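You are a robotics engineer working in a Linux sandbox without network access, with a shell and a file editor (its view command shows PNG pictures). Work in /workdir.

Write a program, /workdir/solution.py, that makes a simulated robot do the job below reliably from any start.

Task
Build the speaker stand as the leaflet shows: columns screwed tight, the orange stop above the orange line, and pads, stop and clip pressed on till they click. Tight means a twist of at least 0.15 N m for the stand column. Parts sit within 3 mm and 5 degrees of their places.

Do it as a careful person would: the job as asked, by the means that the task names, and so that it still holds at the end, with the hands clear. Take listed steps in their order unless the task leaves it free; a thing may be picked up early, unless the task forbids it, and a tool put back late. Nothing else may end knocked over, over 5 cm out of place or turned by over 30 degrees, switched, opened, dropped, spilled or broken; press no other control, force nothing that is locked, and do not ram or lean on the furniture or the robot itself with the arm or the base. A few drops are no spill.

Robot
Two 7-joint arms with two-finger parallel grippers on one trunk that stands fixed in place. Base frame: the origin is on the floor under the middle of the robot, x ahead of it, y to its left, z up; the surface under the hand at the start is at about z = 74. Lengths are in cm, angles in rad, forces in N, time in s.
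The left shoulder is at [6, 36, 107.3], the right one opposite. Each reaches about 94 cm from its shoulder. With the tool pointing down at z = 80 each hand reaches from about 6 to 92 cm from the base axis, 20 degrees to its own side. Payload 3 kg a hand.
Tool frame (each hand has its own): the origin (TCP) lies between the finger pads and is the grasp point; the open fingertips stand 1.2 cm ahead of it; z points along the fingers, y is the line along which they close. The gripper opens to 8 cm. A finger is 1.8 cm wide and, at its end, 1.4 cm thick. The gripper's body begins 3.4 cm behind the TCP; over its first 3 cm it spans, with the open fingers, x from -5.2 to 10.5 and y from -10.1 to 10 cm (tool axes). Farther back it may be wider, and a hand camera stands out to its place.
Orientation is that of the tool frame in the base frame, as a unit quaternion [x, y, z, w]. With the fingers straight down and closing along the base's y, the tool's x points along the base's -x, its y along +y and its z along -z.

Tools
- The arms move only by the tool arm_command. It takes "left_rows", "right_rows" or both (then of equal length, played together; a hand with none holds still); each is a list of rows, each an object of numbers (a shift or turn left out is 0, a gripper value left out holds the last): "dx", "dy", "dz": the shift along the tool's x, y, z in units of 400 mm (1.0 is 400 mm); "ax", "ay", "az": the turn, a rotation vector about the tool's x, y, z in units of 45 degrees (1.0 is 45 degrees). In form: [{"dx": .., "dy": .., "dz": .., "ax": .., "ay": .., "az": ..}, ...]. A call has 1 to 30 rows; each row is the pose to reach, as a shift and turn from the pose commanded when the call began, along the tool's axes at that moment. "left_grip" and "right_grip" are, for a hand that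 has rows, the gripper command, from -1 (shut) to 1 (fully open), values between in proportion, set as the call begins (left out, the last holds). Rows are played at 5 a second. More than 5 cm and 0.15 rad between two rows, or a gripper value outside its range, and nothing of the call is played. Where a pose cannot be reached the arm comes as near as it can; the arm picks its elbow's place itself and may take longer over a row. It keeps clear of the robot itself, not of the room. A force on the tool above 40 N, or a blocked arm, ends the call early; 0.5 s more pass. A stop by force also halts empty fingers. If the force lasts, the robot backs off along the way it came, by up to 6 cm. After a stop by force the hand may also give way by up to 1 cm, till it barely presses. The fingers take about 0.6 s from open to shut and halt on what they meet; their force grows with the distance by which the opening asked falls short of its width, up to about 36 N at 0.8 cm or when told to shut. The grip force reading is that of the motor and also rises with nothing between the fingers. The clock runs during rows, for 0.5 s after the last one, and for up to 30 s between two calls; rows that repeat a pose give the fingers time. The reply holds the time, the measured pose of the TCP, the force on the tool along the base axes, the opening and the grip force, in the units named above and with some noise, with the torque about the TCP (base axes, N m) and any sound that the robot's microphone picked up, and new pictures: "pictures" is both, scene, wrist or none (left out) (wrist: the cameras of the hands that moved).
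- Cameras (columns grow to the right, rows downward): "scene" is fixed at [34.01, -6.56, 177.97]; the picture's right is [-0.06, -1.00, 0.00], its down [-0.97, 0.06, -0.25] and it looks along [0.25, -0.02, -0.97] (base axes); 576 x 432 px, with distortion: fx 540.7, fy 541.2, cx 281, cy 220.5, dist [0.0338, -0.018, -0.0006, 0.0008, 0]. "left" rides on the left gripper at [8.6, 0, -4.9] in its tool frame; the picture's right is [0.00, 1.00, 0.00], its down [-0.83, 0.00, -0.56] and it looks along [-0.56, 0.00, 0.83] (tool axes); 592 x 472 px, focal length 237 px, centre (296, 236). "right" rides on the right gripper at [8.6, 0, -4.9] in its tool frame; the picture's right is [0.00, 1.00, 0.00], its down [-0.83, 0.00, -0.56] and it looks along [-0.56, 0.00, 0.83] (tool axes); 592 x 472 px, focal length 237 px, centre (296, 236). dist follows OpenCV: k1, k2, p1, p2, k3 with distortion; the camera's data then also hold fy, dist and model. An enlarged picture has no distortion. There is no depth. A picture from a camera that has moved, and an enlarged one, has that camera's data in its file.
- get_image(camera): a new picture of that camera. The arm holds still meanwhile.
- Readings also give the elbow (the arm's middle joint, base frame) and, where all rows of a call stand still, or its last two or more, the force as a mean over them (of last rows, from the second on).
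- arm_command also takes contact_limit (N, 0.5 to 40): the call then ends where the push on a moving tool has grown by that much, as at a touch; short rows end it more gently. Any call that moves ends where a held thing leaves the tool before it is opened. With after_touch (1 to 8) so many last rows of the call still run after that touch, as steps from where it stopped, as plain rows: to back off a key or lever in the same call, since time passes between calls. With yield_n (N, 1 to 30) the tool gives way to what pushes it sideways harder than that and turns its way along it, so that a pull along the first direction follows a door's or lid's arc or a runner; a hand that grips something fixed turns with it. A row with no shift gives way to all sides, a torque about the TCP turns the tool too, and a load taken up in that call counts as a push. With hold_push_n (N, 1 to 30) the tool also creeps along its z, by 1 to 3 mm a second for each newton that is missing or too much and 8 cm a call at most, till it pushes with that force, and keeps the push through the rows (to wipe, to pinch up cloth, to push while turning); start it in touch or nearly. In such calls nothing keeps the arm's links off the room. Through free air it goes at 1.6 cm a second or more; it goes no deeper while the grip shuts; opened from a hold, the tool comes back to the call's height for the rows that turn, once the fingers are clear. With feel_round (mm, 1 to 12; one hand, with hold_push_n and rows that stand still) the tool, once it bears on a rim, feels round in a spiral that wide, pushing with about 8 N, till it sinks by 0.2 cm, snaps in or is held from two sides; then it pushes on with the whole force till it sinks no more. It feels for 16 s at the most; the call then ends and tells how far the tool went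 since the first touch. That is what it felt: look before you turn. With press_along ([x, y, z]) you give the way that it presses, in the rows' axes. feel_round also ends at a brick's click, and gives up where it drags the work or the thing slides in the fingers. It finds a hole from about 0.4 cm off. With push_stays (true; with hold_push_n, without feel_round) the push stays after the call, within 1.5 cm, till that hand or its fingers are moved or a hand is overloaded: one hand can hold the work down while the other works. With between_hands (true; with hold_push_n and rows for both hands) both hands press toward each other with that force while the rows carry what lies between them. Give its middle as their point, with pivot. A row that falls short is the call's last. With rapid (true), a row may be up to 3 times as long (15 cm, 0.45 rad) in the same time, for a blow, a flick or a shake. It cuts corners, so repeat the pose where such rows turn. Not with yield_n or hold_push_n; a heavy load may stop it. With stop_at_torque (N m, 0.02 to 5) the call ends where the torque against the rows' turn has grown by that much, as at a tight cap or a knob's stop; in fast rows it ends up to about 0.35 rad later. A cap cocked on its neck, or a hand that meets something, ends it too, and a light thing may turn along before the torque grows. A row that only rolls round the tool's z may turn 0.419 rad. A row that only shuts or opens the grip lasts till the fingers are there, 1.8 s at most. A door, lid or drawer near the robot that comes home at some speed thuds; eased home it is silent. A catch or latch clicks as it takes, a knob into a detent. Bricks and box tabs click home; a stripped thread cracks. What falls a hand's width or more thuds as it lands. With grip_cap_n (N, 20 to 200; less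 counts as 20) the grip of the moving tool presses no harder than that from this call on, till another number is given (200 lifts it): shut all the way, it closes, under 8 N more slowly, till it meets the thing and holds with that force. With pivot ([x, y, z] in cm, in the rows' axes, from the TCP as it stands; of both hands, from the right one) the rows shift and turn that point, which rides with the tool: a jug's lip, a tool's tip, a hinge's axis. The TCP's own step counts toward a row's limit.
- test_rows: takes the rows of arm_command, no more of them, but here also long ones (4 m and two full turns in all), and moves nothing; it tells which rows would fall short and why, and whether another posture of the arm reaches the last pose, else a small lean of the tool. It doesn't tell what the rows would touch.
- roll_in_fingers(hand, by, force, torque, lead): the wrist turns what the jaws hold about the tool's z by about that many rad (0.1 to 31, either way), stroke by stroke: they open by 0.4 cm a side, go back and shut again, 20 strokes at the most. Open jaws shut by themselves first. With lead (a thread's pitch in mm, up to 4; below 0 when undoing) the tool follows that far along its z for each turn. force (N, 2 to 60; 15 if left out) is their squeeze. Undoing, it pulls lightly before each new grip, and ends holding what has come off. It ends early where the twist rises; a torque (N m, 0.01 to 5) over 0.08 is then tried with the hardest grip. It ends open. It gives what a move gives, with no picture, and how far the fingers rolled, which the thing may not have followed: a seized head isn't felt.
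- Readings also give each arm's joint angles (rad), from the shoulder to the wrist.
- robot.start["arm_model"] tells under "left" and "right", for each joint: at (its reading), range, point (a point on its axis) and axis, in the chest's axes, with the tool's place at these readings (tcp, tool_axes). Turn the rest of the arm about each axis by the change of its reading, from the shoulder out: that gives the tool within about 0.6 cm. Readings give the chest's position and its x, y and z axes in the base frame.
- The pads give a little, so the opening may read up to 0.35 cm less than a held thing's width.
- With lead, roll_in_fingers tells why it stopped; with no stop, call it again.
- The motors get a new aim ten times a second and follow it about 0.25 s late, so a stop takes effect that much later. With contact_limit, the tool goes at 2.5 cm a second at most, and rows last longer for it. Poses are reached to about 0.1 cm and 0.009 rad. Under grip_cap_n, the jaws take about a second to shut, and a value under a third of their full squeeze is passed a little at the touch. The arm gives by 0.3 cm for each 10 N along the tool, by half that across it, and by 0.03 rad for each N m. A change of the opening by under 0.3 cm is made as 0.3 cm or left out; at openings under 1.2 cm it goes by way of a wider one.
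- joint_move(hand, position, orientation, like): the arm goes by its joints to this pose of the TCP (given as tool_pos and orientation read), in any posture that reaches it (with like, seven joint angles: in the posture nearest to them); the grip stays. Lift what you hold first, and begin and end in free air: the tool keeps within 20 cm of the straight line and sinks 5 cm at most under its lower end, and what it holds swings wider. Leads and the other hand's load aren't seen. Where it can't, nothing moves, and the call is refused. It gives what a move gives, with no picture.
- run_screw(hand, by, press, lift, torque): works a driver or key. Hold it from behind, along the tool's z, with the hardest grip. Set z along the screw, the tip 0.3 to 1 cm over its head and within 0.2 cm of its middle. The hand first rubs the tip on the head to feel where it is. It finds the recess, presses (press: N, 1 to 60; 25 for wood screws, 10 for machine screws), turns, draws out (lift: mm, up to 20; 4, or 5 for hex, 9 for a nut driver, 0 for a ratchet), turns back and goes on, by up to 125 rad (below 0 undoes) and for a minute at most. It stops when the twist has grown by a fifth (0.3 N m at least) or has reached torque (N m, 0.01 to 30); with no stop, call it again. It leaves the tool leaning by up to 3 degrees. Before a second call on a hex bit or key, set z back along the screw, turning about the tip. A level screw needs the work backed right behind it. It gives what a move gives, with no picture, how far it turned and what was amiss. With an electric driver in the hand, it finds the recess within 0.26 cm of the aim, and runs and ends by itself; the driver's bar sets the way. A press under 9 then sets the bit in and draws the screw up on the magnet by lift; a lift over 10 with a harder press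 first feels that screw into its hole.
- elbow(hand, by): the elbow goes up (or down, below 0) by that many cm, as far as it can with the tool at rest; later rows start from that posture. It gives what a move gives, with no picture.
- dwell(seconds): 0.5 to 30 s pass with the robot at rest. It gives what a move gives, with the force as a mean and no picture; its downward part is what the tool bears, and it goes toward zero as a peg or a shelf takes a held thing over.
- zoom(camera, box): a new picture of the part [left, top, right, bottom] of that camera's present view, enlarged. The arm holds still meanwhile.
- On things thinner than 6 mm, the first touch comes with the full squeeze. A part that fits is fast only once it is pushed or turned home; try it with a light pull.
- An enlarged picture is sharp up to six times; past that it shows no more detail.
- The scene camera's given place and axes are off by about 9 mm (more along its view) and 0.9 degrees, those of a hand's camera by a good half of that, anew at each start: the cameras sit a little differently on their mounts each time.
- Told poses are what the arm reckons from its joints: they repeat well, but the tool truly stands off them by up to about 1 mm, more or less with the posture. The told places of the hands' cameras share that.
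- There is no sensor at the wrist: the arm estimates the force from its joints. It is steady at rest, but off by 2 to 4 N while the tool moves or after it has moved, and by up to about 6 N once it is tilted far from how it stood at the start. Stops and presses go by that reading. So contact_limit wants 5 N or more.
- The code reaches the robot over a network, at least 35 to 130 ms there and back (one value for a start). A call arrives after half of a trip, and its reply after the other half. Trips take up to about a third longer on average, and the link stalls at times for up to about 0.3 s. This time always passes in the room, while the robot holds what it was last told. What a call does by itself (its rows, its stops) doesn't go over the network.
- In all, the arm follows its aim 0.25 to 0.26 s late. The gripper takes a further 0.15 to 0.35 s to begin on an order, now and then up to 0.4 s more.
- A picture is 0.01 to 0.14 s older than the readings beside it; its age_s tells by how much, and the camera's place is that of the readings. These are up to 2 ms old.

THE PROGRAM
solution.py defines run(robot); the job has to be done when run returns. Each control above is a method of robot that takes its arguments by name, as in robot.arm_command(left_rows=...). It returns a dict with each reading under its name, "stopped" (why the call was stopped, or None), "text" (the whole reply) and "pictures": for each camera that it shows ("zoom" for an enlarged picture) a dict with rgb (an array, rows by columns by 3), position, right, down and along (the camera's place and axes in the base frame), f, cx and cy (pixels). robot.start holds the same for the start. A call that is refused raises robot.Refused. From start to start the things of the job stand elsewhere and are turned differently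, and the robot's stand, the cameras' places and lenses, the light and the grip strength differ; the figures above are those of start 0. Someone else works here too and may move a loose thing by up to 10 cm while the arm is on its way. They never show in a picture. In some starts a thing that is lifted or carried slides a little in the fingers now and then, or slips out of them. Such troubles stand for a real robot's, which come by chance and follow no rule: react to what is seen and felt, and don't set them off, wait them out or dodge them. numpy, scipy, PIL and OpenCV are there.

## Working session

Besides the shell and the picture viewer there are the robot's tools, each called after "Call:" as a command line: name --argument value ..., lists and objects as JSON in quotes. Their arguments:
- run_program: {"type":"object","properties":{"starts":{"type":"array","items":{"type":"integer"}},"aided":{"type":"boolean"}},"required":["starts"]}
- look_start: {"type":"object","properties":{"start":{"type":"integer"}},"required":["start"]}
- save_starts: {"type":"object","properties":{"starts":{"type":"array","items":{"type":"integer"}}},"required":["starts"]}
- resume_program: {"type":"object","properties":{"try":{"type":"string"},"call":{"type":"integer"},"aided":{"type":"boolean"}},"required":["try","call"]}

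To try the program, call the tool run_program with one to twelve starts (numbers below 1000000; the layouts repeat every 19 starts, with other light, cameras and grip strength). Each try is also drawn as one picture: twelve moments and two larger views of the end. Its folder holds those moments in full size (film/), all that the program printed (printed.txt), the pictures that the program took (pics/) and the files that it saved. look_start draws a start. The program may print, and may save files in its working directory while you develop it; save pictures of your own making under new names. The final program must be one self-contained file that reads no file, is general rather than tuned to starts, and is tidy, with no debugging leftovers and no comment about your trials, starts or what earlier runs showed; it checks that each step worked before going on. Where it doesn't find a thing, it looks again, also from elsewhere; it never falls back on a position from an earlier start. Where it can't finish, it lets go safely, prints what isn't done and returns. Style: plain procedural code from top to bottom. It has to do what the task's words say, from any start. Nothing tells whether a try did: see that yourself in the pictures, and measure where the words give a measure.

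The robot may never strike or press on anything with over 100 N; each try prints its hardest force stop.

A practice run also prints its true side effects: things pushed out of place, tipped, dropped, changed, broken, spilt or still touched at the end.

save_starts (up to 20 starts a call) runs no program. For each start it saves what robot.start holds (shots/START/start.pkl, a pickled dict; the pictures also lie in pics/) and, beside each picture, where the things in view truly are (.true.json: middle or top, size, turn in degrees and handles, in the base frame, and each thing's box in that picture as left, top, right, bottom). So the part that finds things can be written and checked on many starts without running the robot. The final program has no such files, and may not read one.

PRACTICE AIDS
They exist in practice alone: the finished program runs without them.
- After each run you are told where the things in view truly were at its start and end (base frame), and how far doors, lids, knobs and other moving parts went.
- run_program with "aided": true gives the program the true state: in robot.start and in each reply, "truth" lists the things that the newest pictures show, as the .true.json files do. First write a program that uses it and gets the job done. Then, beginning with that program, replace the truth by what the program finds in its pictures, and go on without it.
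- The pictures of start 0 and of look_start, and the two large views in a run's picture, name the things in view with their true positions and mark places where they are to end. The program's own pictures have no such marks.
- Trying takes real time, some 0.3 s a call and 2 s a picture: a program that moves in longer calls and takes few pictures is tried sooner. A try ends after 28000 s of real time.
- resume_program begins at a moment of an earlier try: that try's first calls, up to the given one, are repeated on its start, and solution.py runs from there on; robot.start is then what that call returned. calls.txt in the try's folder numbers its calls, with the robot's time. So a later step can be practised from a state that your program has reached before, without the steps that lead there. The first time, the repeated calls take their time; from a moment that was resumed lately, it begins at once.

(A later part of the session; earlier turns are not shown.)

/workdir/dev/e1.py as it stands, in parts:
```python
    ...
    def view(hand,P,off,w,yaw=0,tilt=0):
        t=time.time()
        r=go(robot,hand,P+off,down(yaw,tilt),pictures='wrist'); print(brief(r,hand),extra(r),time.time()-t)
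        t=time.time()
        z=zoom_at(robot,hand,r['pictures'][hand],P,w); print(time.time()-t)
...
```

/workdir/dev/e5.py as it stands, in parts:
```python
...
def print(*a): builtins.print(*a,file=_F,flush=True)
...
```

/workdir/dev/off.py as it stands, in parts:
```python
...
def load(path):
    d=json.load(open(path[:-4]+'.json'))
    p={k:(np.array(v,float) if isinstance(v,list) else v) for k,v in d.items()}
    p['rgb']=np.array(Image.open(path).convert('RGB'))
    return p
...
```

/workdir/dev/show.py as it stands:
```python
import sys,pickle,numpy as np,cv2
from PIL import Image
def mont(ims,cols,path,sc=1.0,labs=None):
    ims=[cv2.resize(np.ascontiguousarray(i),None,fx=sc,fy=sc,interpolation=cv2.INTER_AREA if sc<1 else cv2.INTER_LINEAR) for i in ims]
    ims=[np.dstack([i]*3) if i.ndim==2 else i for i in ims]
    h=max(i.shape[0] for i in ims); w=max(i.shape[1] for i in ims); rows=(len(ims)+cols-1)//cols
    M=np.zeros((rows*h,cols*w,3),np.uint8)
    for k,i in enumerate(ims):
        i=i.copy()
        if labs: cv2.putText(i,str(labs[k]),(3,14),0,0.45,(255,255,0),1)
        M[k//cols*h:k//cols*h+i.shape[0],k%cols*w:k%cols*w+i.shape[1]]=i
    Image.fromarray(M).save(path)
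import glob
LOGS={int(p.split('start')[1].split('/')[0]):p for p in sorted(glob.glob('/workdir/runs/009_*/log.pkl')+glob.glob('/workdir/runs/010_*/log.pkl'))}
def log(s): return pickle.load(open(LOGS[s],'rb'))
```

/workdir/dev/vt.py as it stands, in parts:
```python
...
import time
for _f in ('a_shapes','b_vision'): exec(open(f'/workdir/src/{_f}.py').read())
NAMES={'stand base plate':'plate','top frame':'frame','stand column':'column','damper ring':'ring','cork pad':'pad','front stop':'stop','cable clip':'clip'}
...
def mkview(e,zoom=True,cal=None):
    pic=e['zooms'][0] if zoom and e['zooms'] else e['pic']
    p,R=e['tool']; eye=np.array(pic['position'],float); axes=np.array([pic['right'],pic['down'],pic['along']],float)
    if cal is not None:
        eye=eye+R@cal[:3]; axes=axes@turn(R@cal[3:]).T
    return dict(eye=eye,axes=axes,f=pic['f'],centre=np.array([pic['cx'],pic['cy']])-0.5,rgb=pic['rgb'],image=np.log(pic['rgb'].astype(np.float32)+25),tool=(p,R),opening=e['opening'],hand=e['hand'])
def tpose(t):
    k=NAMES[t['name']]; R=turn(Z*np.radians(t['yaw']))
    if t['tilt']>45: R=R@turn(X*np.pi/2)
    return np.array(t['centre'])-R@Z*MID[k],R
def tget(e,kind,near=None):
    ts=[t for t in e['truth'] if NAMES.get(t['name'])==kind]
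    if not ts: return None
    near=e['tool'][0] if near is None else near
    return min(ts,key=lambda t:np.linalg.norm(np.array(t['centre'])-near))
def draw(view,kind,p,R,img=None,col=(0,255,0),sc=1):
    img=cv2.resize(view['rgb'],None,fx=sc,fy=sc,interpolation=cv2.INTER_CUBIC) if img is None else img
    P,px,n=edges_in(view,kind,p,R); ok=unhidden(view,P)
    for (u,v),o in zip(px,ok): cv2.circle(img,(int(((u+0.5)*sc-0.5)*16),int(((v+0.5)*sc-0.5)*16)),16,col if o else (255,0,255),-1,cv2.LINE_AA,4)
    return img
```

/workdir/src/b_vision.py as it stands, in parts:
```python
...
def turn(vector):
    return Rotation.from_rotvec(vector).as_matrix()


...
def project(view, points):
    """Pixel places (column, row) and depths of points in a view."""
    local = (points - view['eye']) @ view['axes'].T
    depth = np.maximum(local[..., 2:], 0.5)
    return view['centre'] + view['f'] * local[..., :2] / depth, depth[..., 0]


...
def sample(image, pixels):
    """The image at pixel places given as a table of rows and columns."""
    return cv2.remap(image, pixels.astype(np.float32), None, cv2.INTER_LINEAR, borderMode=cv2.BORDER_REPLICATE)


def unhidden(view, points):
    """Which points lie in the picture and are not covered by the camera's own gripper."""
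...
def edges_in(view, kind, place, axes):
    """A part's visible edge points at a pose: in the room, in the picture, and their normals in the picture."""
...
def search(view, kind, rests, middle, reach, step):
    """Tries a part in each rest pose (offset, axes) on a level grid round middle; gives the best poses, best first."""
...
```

View /workdir/pics/a.png

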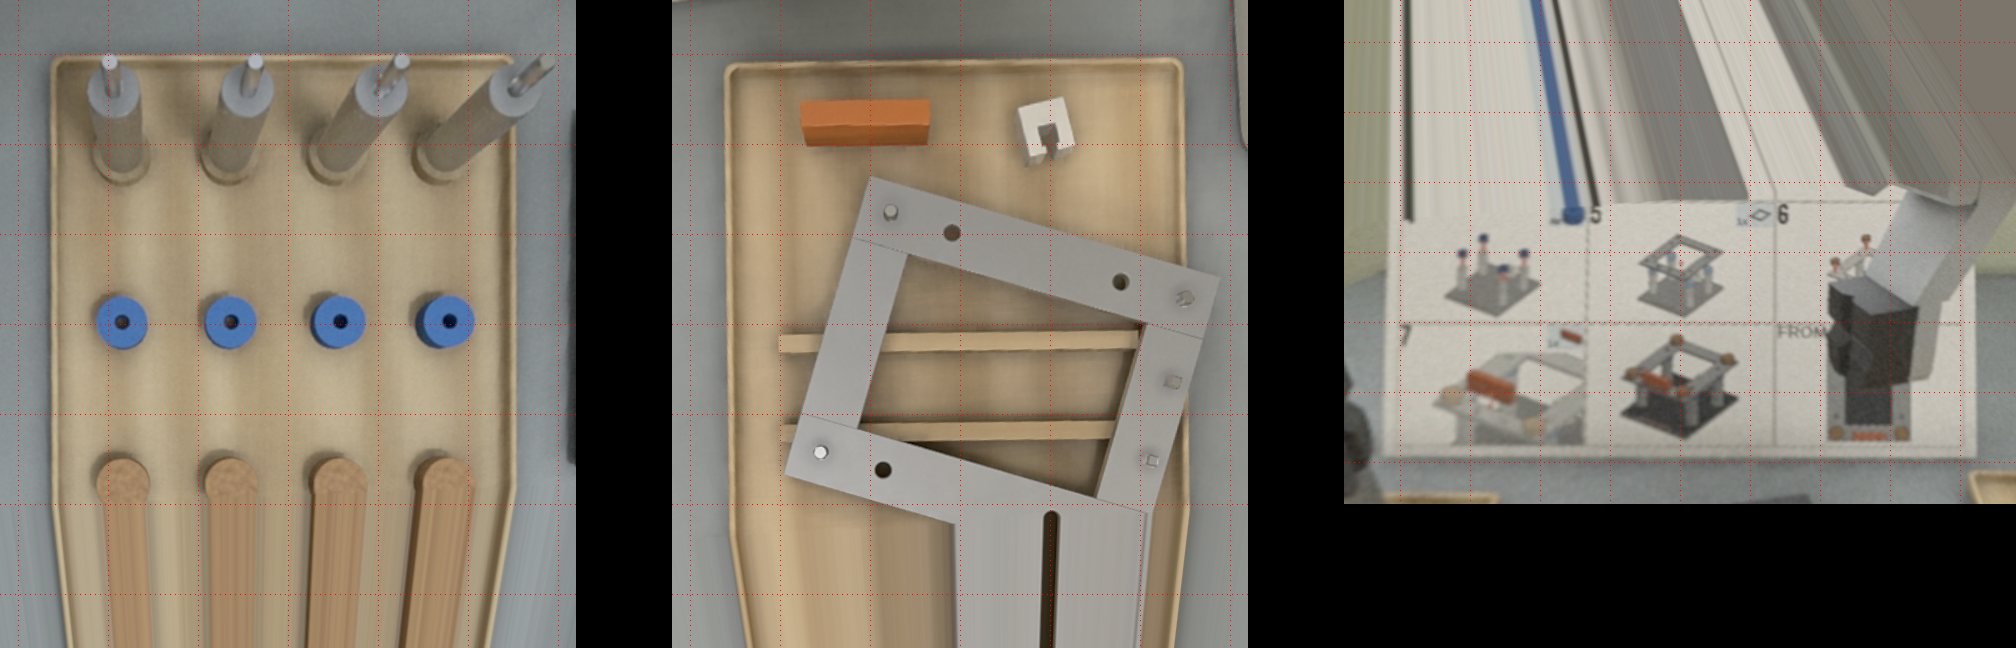

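```bash
cd /workdir; cat > src/a_shapes.py <<'EOF'
"""Builds the speaker stand: clip, columns, rings, top frame, cork pads and front stop, in the leaflet's order.

Every thing is known by its shape and is found by laying that shape's edges on the hand cameras' pictures.
Lengths are in cm, angles in rad. A pose is a place and a matrix whose columns are the thing's axes.
"""
import cv2
import numpy as np
from scipy.optimize import least_squares
from scipy.spatial.transform import Rotation

X, Y, Z = np.eye(3)
CORNERS = [(1, 1), (1, -1), (-1, 1), (-1, -1)]
SOLID, HOLLOW, PAINTED = 1, -1, 0
TABLE = 74.0


# ---------------------------------------------------------------- shapes

def box(role, x, y, z0, z1, width, depth):
    return role, False, np.array([x, y, (z0 + z1) / 2]), np.array([width, depth, z1 - z0]) / 2


def rod(role, x, y, z0, z1, diameter):
    return role, True, np.array([x, y, (z0 + z1) / 2]), np.array([diameter, diameter, z1 - z0]) / 2


def walls(width, depth, height, across, along):
    return ([box(SOLID, s * (width - across) / 2, 0, 0, height, across, depth) for s in (-1, 1)]
            + [box(SOLID, 0, s * (depth - along) / 2, 0, height, width - across, along) for s in (-1, 1)])


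INSERTS = [np.array([6.76 * a, 4.82 * b, 0]) for a, b in CORNERS]
STUDS = [np.array([6.76 * a, 8.31 * b, 0.6]) for a, b in CORNERS]
CLIP_SEAT, STOP_SEAT = np.array([0, 8.2, 0]), np.array([0, -8.92, 0.6])
TRAY = [box(SOLID, 0, 0, 0, 0.4, 25.7, 29.7)] + walls(25.7, 29.7, 1.4, 0.5, 0.5)
SHAPES = {
    'plate': [box(SOLID, 0, 0, -1.4, 0, 17.4, 20), box(SOLID, 0, 8.2, 0, 0.72, 0.8, 0.8),
              box(PAINTED, 0, -9.34, 0, 0, 8.04, 0.44)]
    + [rod(PAINTED, x, y, 0, 0, d) for x, y, _ in INSERTS for d in (0.76, 1.52)],
    'pegs': [box(SOLID, x, -8.92, 0.6, 1.33, 0.6, 0.6) for x in (-2.2, 2.2)],
    'frame': walls(17, 20, 0.6, 3.5, 3.17) + [rod(HOLLOW, x, y, 0, 0.6, 0.94) for x, y, _ in INSERTS]
    + [rod(SOLID, x, y, 0.6, 1.33, 0.6) for x, y, _ in STUDS],
    'column': [rod(SOLID, 0, 0, 0, 7, 2.4), rod(SOLID, 0, 0, 7, 9.38, 0.78)],
    'ring': [rod(SOLID, 0, 0, 0, 1.4, 2.8), rod(HOLLOW, 0, 0, 0, 1.4, 0.88)],
    'pad': [rod(SOLID, 0, 0, 0, 1.4, 3.0), rod(HOLLOW, 0, 0, 0, 0.85, 0.8)],
    'stop': [box(SOLID, 0, 0, 0, 2.6, 7, 1.4)] + [box(HOLLOW, x, 0, 0, 0.85, 0.75, 0.75) for x in (-2.2, 2.2)],
    'clip': [box(SOLID, 0, 0, 0, 2.8, 2.6, 1.6), box(HOLLOW, 0, 0, 1.31, 2.41, 1.0, 1.6),
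             box(HOLLOW, 0, 0, 2.41, 2.8, 0.6, 1.6), box(HOLLOW, 0, 0, 0, 0.85, 0.9, 0.9)],
    'column tray': TRAY + [rod(SOLID, x, 9.5, 0.4, 1.4, 3.2) for x in (-9, -3, 3, 9)],
    'frame tray': TRAY + [box(SOLID, 0, y, 0.4, 1.8, 20, 0.9) for y in (-1, -6)],
    'leaflet': [box(SOLID, 0, 0.15, 0, 29.7, 42, 0.3)] + [box(PAINTED, 0, 0, 1.3, z, w, 0) for z, w in ((9.9, 40), (18.6, 13.4))],
    'basket': [box(SOLID, 0, 0, 0, 7, 23, 30), box(HOLLOW, 0, 0, 0.5, 7, 22.2, 29.2)],
}
SIZES = {'clip': (2.6, 1.6, 2.8), 'column': (2.4, 2.4, 7), 'ring': (2.8, 2.8, 1.4), 'pad': (3, 3, 1.4),
         'stop': (7, 1.4, 2.6), 'frame': (17, 20, 0.6)}
ROUND = ('column', 'ring', 'pad')
EOF
cat > src/c_world.py <<'EOF'


# ---------------------------------------------------------------- finding things

THINGS = []
FOUND = {'plate': 0.45, 'frame': 0.42, 'column': 0.42, 'ring': 0.55, 'pad': 0.5, 'stop': 0.55, 'clip': 0.55,
         'column tray': 0.3, 'frame tray': 0.3, 'leaflet': 0.3, 'basket': 0.3}


def known(kind):
    return [thing for thing in THINGS if thing['kind'] == kind]


def middle_of(thing):
    return thing['place'] + thing['axes'][:, 2] * SIZES.get(thing['kind'], (0, 0, 0))[2] / 2


def gaps(points, things):
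    """For each solid of the things, how near the points come to it (below 0: how deep they are in it)."""
    found = [9.0]
    for thing in things:
        local = (points - thing['place']) @ thing['axes']
        low, high = local.min(0), local.max(0)
        for role, is_round, middle, half in SHAPES[thing['kind']]:
            if role == SOLID and (low < middle + half + 3).all() and (high > middle - half - 3).all():
                out = np.abs(local - middle)
                out = np.stack([np.hypot(out[:, 0], out[:, 1]), out[:, 2]], 1) - half[1:] if is_round else out - half
                found.append((np.linalg.norm(np.maximum(out, 0), axis=1) + np.minimum(out.max(1), 0)).min())
    return np.array(found)


def levels_at(place):
    """The heights of the level faces on which a thing could lie at this place."""
    levels, covered = [], False
    for kind, half, rise in (('plate', (8.7, 10), 0), ('column tray', (13, 15), 0.4), ('frame tray', (13, 15), 0.4), ('frame', (8.5, 10), 0.6)):
        for thing in known(kind):
            if (np.abs((place - thing['place']) @ thing['axes'])[:2] < half).all():
                levels.append(thing['place'][2] + rise)
                covered |= kind != 'frame'
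    return levels if covered else [TABLE] + levels


def rests_of(kind, toppled):
    """The ways a thing may stand or lie, as (offset from the point of the level under its middle, axes)."""
    def turned(first, last, step, tip=np.eye(3)):
        return [turn(Z * np.radians(angle)) @ tip for angle in np.arange(first, last, step)]

    if kind not in SIZES or kind == 'frame':
        every = {'plate': turned(0, 360, 3), 'frame': turned(0, 180, 3), 'basket': turned(-102, -77, 3),
                 'leaflet': turned(-108, -71, 3, turn(-0.49 * X))}.get(kind, turned(-106, -73, 2))
        return [(0 * Z, axes) for axes in every]
    step = {'clip': 12, 'stop': 6, 'column': 5}.get(kind, 15)
    every = turned(0, 1 if kind in ROUND else 180, step)
    if toppled or kind == 'clip':
        every += turned(0, 360, step, turn(X * np.pi / 2))
    if toppled and kind in ('pad', 'stop', 'clip'):
        every += turned(0, 1 if kind in ROUND else 180, step, turn(X * np.pi))
    if toppled and kind == 'clip':
        every += turned(0, 360, step, turn(Y * np.pi / 2))
    return [(Z * (np.abs(axes[2]) @ SIZES[kind]) / 2 - axes[:, 2] * SIZES[kind][2] / 2, axes) for axes in every]


def tinted(view, kind):
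    """Where the picture has the colour of this kind of part."""
    red, green, blue = np.moveaxis(cv2.blur(view['image'], (3, 3)), 2, 0)
    warm, yellow = red - green, green - blue
    return {'ring': (warm < -0.17) & (yellow < -0.2), 'stop': warm > 0.33, 'pad': (warm > 0.14) & (warm < 0.4) & (yellow > 0.18),
            'clip': (np.abs(warm) < 0.12) & (yellow > -0.05) & (yellow < 0.19) & (green > 4.2)}.get(kind, green > 0).astype(np.float32)


def recognise(view, kind, rests, middle, reach, least=0.0):
    """The thing that fits the picture best within reach of middle; its 'share' tells how well."""
    big = kind not in SIZES or kind == 'frame'
    best = dict(kind=kind, place=middle, axes=np.eye(3), share=0.0)
    for score, place, axes in search(view, kind, rests, middle, reach, 0.45 if big else 0.2)[:4]:
        if score > least:
            lean = 0.03 if kind == 'frame' else 0.01 if big else 0.04
            place, axes, share = fit(view, kind, place, axes, [0.5, 0.5, 0.3, lean, lean, 0.1], 0.7 if big else 0.3)
            if share > best['share']:
                best.update(place=place, axes=axes, share=share)
    if not big and best['share'] > 0:
        centre = middle_of(best)
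        body = centre + 0.7 * (edges_in(view, kind, best['place'], best['axes'])[0] - centre)
        colour = sample(tinted(view, kind), project(view, body[None])[0]).mean()
        others = [thing for thing in THINGS if thing['kind'] not in SIZES or thing['kind'] == 'frame']
        best['share'] *= min(1, colour / 0.5) * (gaps(centre[None], others).min() > 0)
    return best


def scan(view, kind, middle, reach, toppled=False):
    """All loose parts of a kind that the picture shows within reach of middle, the surest first."""
    rests, colour, found = rests_of(kind, toppled), tinted(view, kind), []
    dy, dx = np.gradient(cv2.GaussianBlur(view['image'], (0, 0), 1.2), axis=(0, 1))
    busy = np.float32(np.sqrt((dx * dx + dy * dy).sum(2)) > 0.03) * cv2.dilate(colour, np.ones((3, 3)))
    patch = np.mgrid[-2:2.1:0.25, -2:2.1:0.25, 0:1][..., 0].transpose(1, 2, 0)
    for shift in np.mgrid[-reach:reach + 1:3, -reach:reach + 1:3, 0:1].reshape(3, -1).T:
        for level in levels_at(middle + shift):
            spot = np.r_[(middle + shift)[:2], level + (kind == 'column')]
            pixels = project(view, spot + Z + patch)[0]
            if unhidden(view, spot + Z) and sample(colour, pixels).mean() > 0.08 and sample(busy, pixels).mean() > 0.05:
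                found.append(recognise(view, kind, rests, spot, 2.3, 0.2))
    kept = []
    for thing in sorted(found, key=lambda thing: -thing['share']):
        if thing['share'] > FOUND[kind] and all(np.linalg.norm(middle_of(thing) - middle_of(other)) > 2.3 for other in kept):
            kept.append(thing)
    return kept
EOF
sed -i "s/('a_shapes','b_vision')/('a_shapes','b_vision','c_world')/" dev/vt.py
cat > dev/t9.py <<'EOF'
from vt import *
CAL=pickle.load(open('/workdir/dev/cal.pkl','rb'))
ims=[];labs=[]
for s in map(int,sys.argv[2:]):
    L=log(s); T=L[2]; THINGS.clear(); out=[]
    V={e['hand']:mkview(e,False,CAL[s,e['hand']]) for e in L[:2]}
    im={h:cv2.resize(V[h]['rgb'],None,fx=1.3,fy=1.3) for h in V}
    def big(h,k,mid,reach):
        t0=time.time(); t=recognise(V[h],k,rests_of(k,False),np.array(mid,float),reach); THINGS.append(t); draw(V[h],k,t['place'],t['axes'],im[h],sc=1.3)
        tt=tget(T,k) if False else [x for x in T['truth'] if NAMES.get(x['name'])==k]
        out.append(f"{k} {t['share']:.2f} {time.time()-t0:.1f}s"+(f" {(t['place']-tpose(tt[0])[0]).round(1)}" if tt else '')); return t
    p=big('right','plate',[58,-12,75.4],22)['place']
    big('left','column tray',[p[0],p[1]+27,74],12); r=big('right','frame tray',[p[0],p[1]-27,74],12)['place']
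    big('right','frame',r+[-3,-4,1.8],12); big('right','leaflet',p+[18,0,-1.4],16); big('right','basket',r+[24,-26,0],14)
    for k,h,c in (('column','left',known('column tray')),('ring','left',known('column tray')),('pad','left',known('column tray')),('stop','right',known('frame tray')),('clip','right',known('frame tray'))):
        t0=time.time(); f=scan(V[h],k,c[0]['place'],17)
        tt=[tpose(x)[0] for x in T['truth'] if NAMES.get(x['name'])==k]
        out.append(f'\n    {k} {time.time()-t0:.1f}s '+' '.join(f"{t['share']:.2f}/{min(np.linalg.norm(t['place']-x) for x in tt):.1f}" for t in f))
        for t in f: draw(V[h],k,t['place'],t['axes'],im[h],(255,255,0),sc=1.3)
    print(s,*out,flush=True); ims+=[im['right']]; labs+=[s]
mont(ims,3,f'/workdir/pics/{sys.argv[1]}.png',0.8,labs)
EOF
cd dev; export OMP_NUM_THREADS=1; (python3 t9.py a 13 8 18 2 22 > /tmp/o1 2>&1 &  python3 t9.py b 31 35 42 6 9 > /tmp/o2 2>&1; wait); cat /tmp/o1 /tmp/o2
```

```text
13 plate 0.75 10.3s [ 0.2 -0.1 -0. ] column tray 0.66 0.5s frame tray 0.54 0.5s frame 0.58 1.6s [ 0.3 -0.1 -0. ] leaflet 0.53 0.5s basket 0.41 0.3s 
    column 3.5s 0.82/0.3 0.81/0.5 0.81/0.3 0.81/0.3 0.57/2.7 0.49/11.9 0.45/2.5 0.44/19.4 
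    ring 0.5s 0.74/0.2 0.74/0.2 0.73/0.2 0.72/0.2 
    pad 0.5s 0.78/0.2 0.76/0.2 0.70/0.2 0.66/0.2 
    stop 1.0s 0.82/0.4 
    clip 17.7s 0.78/0.2
8 plate 0.84 7.1s [ 0.4 -0.2 -0.2] column tray 0.66 0.3s frame tray 0.65 0.3s frame 0.68 1.2s [-0.  -0.3  0. ] leaflet 0.58 0.3s basket 0.52 0.2s 
    column 2.6s 0.78/0.2 0.74/0.2 0.43/20.3 
    ring 0.4s 0.77/0.1 0.77/0.1 0.77/0.1 0.76/0.1 
    pad 0.9s 0.78/0.1 0.76/0.1 0.73/0.2 0.71/0.2 0.53/21.7 
    stop 0.6s 0.84/0.6 
    clip 16.5s 0.57/2.5
18 plate 0.68 6.9s [-0.1  0.   0.1] column tray 0.65 0.4s frame tray 0.57 0.3s frame 0.56 1.2s [-0.1 -0.  -0. ] leaflet 0.52 0.3s basket 0.36 0.2s 
    column 3.0s 0.85/0.2 0.78/0.1 0.77/0.2 0.77/0.8 0.50/2.5 0.46/12.3 
    ring 0.4s 0.71/0.2 0.70/0.2 0.68/0.2 0.67/0.2 
    pad 0.4s 0.77/0.3 0.72/0.3 0.69/0.2 0.67/0.3 
    stop 0.8s 0.69/0.1 
    clip 23.9s 0.82/0.5 0.75/9.9 0.57/7.1 0.55/22.7
2 plate 0.80 8.7s [ 0.2  0.2 -0.2] column tray 0.69 0.5s frame tray 0.63 0.4s frame 0.58 1.5s [-0.1  0.1  0.1] leaflet 0.53 0.4s basket 0.48 0.3s 
    column 3.0s 0.82/0.1 0.81/0.7 0.80/0.1 0.79/0.1 0.48/19.0 0.47/19.8 0.44/11.7 0.44/25.9 0.44/19.6 0.42/3.2 0.42/25.8 
    ring 0.4s 0.83/0.2 0.80/0.2 0.79/0.2 0.78/0.1 
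    pad 0.4s 0.80/0.3 0.79/0.2 0.71/0.3 0.70/0.3 
    stop 0.8s 0.86/0.2 
    clip 22.9s 0.66/0.5 0.58/20.5 0.56/21.0
22 plate 0.77 9.1s [ 0.1  0.1 -0.2] column tray 0.62 0.6s frame tray 0.60 0.5s frame 0.75 1.7s [ 0.1 -0.1  0.1] leaflet 0.52 0.5s basket 0.53 0.4s 
    column 4.1s 0.70/0.4 0.64/0.4 0.61/0.5 0.59/0.4 
    ring 0.6s 0.65/0.2 0.63/0.1 0.62/0.1 0.61/0.1 
    pad 2.3s 0.66/0.4 0.62/0.4 0.61/0.4 0.55/0.4 
    stop 0.9s 0.86/0.6 
    clip 18.8s 0.66/0.3 0.55/19.9
31 plate 0.77 10.3s [-0.2  0.1 -0.2] column tray 0.62 0.5s frame tray 0.65 0.5s frame 0.64 1.5s [ 0.   0.  -0.1] leaflet 0.56 0.5s basket 0.42 0.3s 
    column 3.3s 0.71/0.2 0.71/0.3 0.68/0.2 0.60/0.3 0.49/17.8 0.49/18.2 0.47/10.4 0.47/10.3 0.45/10.6 0.43/18.1 
    ring 0.5s 0.78/0.2 0.77/0.2 0.75/0.4 0.74/0.3 
    pad 0.5s 0.76/0.3 0.72/0.3 0.72/0.3 0.64/0.3 
    stop 0.7s 0.85/0.4 
    clip 20.1s 0.78/0.1
35 plate 0.84 8.1s [ 0.2  0.2 -0.1] column tray 0.60 0.4s frame tray 0.58 0.3s frame 0.81 1.2s [ 0.2 -0.   0. ] leaflet 0.62 0.4s basket 0.58 0.2s 
    column 2.9s 0.76/0.7 0.73/0.8 0.67/0.6 0.65/0.7 0.44/8.5 0.43/2.4 
    ring 0.4s 0.72/0.8 0.71/0.7 0.69/0.7 0.69/0.7 
    pad 0.4s 0.71/0.3 0.67/0.5 0.64/0.5 0.58/0.5 
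    stop 0.8s 0.91/0.4 0.58/2.3 
    clip 16.4s 0.71/0.3 0.57/27.9
42 plate 0.85 7.0s [-0.1  0.2 -0.1] column tray 0.62 0.4s frame tray 0.69 0.3s frame 0.76 1.1s [ 0.1  0.1 -0. ] leaflet 0.67 0.3s basket 0.54 0.2s 
    column 3.1s 0.72/0.3 0.68/0.3 0.65/0.2 0.64/0.3 0.45/10.5 0.45/18.1 0.45/17.7 0.42/17.6 
    ring 0.5s 0.78/0.2 0.75/0.2 0.71/0.3 0.69/0.2 
    pad 1.3s 0.74/0.3 0.71/0.3 0.69/0.2 0.60/0.4 
    stop 0.8s 0.92/0.2 0.59/2.2 
    clip 23.9s 0.69/0.2
6 plate 0.88 8.7s [-0.  -0.  -0.1] column tray 0.59 0.4s frame tray 0.60 0.4s frame 0.75 1.2s [ 0.1 -0.2 -0.1] leaflet 0.63 0.4s basket 0.52 0.3s 
    column 2.8s 0.75/0.5 0.72/0.4 0.68/0.5 0.65/0.5 0.60/9.5 0.56/9.5 0.50/17.6 0.45/17.6 0.45/17.3 0.43/9.8 0.42/2.9 
    ring 0.4s 0.80/0.5 0.75/0.5 0.71/0.5 0.67/0.5 
    pad 1.3s 0.83/0.4 0.79/0.4 0.76/0.4 0.75/0.3 
    stop 1.0s 0.93/0.4 0.58/3.1 
    clip 20.6s 0.62/28.7 0.62/0.4 0.59/13.3
9 plate 0.84 9.7s [ 0.1  0.  -0.1] column tray 0.73 0.5s frame tray 0.60 0.5s frame 0.70 1.7s [ 0.3 -0.1 -0.2] leaflet 0.65 0.5s basket 0.59 0.3s 
    column 3.8s 0.78/0.4 0.77/1.0 0.74/0.3 0.54/25.6 0.51/2.2 0.48/25.6 0.44/12.8 0.44/4.2 0.42/2.2 0.42/13.1 
    ring 0.5s 0.87/0.4 0.87/0.3 0.85/0.4 0.85/0.3 
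    pad 2.0s 0.83/0.3 0.82/0.4 0.81/0.2 0.72/0.2 0.55/22.2 
    stop 0.7s 0.88/0.5 
    clip 19.4s 0.67/0.5 0.63/29.4 0.60/29.1
```

```bash
cd /workdir; ls; ls dev src runs; wc -l src/* dev/*.py; cat src/a_shapes.py
```

```text
dev
mont.py
pics
runs
shots
solution.py
src
start0
dev:
cal.pkl
e1.py
e2.py
e3.py
e4.py
e5.py
e6.py
lib0.py
lib1.py
off.py
show.py
t1.py
t2.py
t3.py
t4.py
t5.py
t6.py
t7.py
t8.py
t9.py
vt.py

runs:
001_start0
003_start8
004_start13
005_start7
006_start7
007_start14
008_start14
009_start13
009_start8
010_start18
010_start2
010_start22
010_start31
010_start35
010_start42
010_start6
010_start9
011_start14
012_start14

src:
a_shapes.py
b_vision.py
c_world.py
   56 src/a_shapes.py
  186 src/b_vision.py
  106 src/c_world.py
   21 dev/e1.py
   24 dev/e2.py
   42 dev/e3.py
   69 dev/e4.py
   89 dev/e5.py
   36 dev/e6.py
   64 dev/lib0.py
   26 dev/lib1.py
   26 dev/off.py
   15 dev/show.py
    7 dev/t1.py
   28 dev/t2.py
   44 dev/t3.py
    9 dev/t4.py
   10 dev/t5.py
   27 dev/t6.py
   22 dev/t7.py
   21 dev/t8.py
   21 dev/t9.py
   26 dev/vt.py
  975 total
"""Builds the speaker stand: clip, columns, rings, top frame, cork pads and front stop, in the leaflet's order.

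Every thing is known by its shape and is found by laying that shape's edges on the hand cameras' pictures.
Lengths are in cm, angles in rad. A pose is a place and a matrix whose columns are the thing's axes.
"""
import cv2
import numpy as np
from scipy.optimize import least_squares
from scipy.spatial.transform import Rotation

X, Y, Z = np.eye(3)
CORNERS = [(1, 1), (1, -1), (-1, 1), (-1, -1)]
SOLID, HOLLOW, PAINTED = 1, -1, 0
TABLE = 74.0


# ---------------------------------------------------------------- shapes

def box(role, x, y, z0, z1, width, depth):
    return role, False, np.array([x, y, (z0 + z1) / 2]), np.array([width, depth, z1 - z0]) / 2


def rod(role, x, y, z0, z1, diameter):
    return role, True, np.array([x, y, (z0 + z1) / 2]), np.array([diameter, diameter, z1 - z0]) / 2


def walls(width, depth, height, across, along):
    return ([box(SOLID, s * (width - across) / 2, 0, 0, height, across, depth) for s in (-1, 1)]
            + [box(SOLID, 0, s * (depth - along) / 2, 0, height, width - across, along) for s in (-1, 1)])


INSERTS = [np.array([6.76 * a, 4.82 * b, 0]) for a, b in CORNERS]
STUDS = [np.array([6.76 * a, 8.31 * b, 0.6]) for a, b in CORNERS]
CLIP_SEAT, STOP_SEAT = np.array([0, 8.2, 0]), np.array([0, -8.92, 0.6])
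TRAY = [box(SOLID, 0, 0, 0, 0.4, 25.7, 29.7)] + walls(25.7, 29.7, 1.4, 0.5, 0.5)
SHAPES = {
    'plate': [box(SOLID, 0, 0, -1.4, 0, 17.4, 20), box(SOLID, 0, 8.2, 0, 0.72, 0.8, 0.8),
              box(PAINTED, 0, -9.34, 0, 0, 8.04, 0.44)]
    + [rod(PAINTED, x, y, 0, 0, d) for x, y, _ in INSERTS for d in (0.76, 1.52)],
    'pegs': [box(SOLID, x, -8.92, 0.6, 1.33, 0.6, 0.6) for x in (-2.2, 2.2)],
    'frame': walls(17, 20, 0.6, 3.5, 3.17) + [rod(HOLLOW, x, y, 0, 0.6, 0.94) for x, y, _ in INSERTS]
    + [rod(SOLID, x, y, 0.6, 1.33, 0.6) for x, y, _ in STUDS],
    'column': [rod(SOLID, 0, 0, 0, 7, 2.4), rod(SOLID, 0, 0, 7, 9.38, 0.78)],
    'ring': [rod(SOLID, 0, 0, 0, 1.4, 2.8), rod(HOLLOW, 0, 0, 0, 1.4, 0.88)],
    'pad': [rod(SOLID, 0, 0, 0, 1.4, 3.0), rod(HOLLOW, 0, 0, 0, 0.85, 0.8)],
    'stop': [box(SOLID, 0, 0, 0, 2.6, 7, 1.4)] + [box(HOLLOW, x, 0, 0, 0.85, 0.75, 0.75) for x in (-2.2, 2.2)],
    'clip': [box(SOLID, 0, 0, 0, 2.8, 2.6, 1.6), box(HOLLOW, 0, 0, 1.31, 2.41, 1.0, 1.6),
             box(HOLLOW, 0, 0, 2.41, 2.8, 0.6, 1.6), box(HOLLOW, 0, 0, 0, 0.85, 0.9, 0.9)],
    'column tray': TRAY + [rod(SOLID, x, 9.5, 0.4, 1.4, 3.2) for x in (-9, -3, 3, 9)],
    'frame tray': TRAY + [box(SOLID, 0, y, 0.4, 1.8, 20, 0.9) for y in (-1, -6)],
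    'leaflet': [box(SOLID, 0, 0.15, 0, 29.7, 42, 0.3)] + [box(PAINTED, 0, 0, 1.3, z, w, 0) for z, w in ((9.9, 40), (18.6, 13.4))],
    'basket': [box(SOLID, 0, 0, 0, 7, 23, 30), box(HOLLOW, 0, 0, 0.5, 7, 22.2, 29.2)],
}
SIZES = {'clip': (2.6, 1.6, 2.8), 'column': (2.4, 2.4, 7), 'ring': (2.8, 2.8, 1.4), 'pad': (3, 3, 1.4),
         'stop': (7, 1.4, 2.6), 'frame': (17, 20, 0.6)}
ROUND = ('column', 'ring', 'pad')
```

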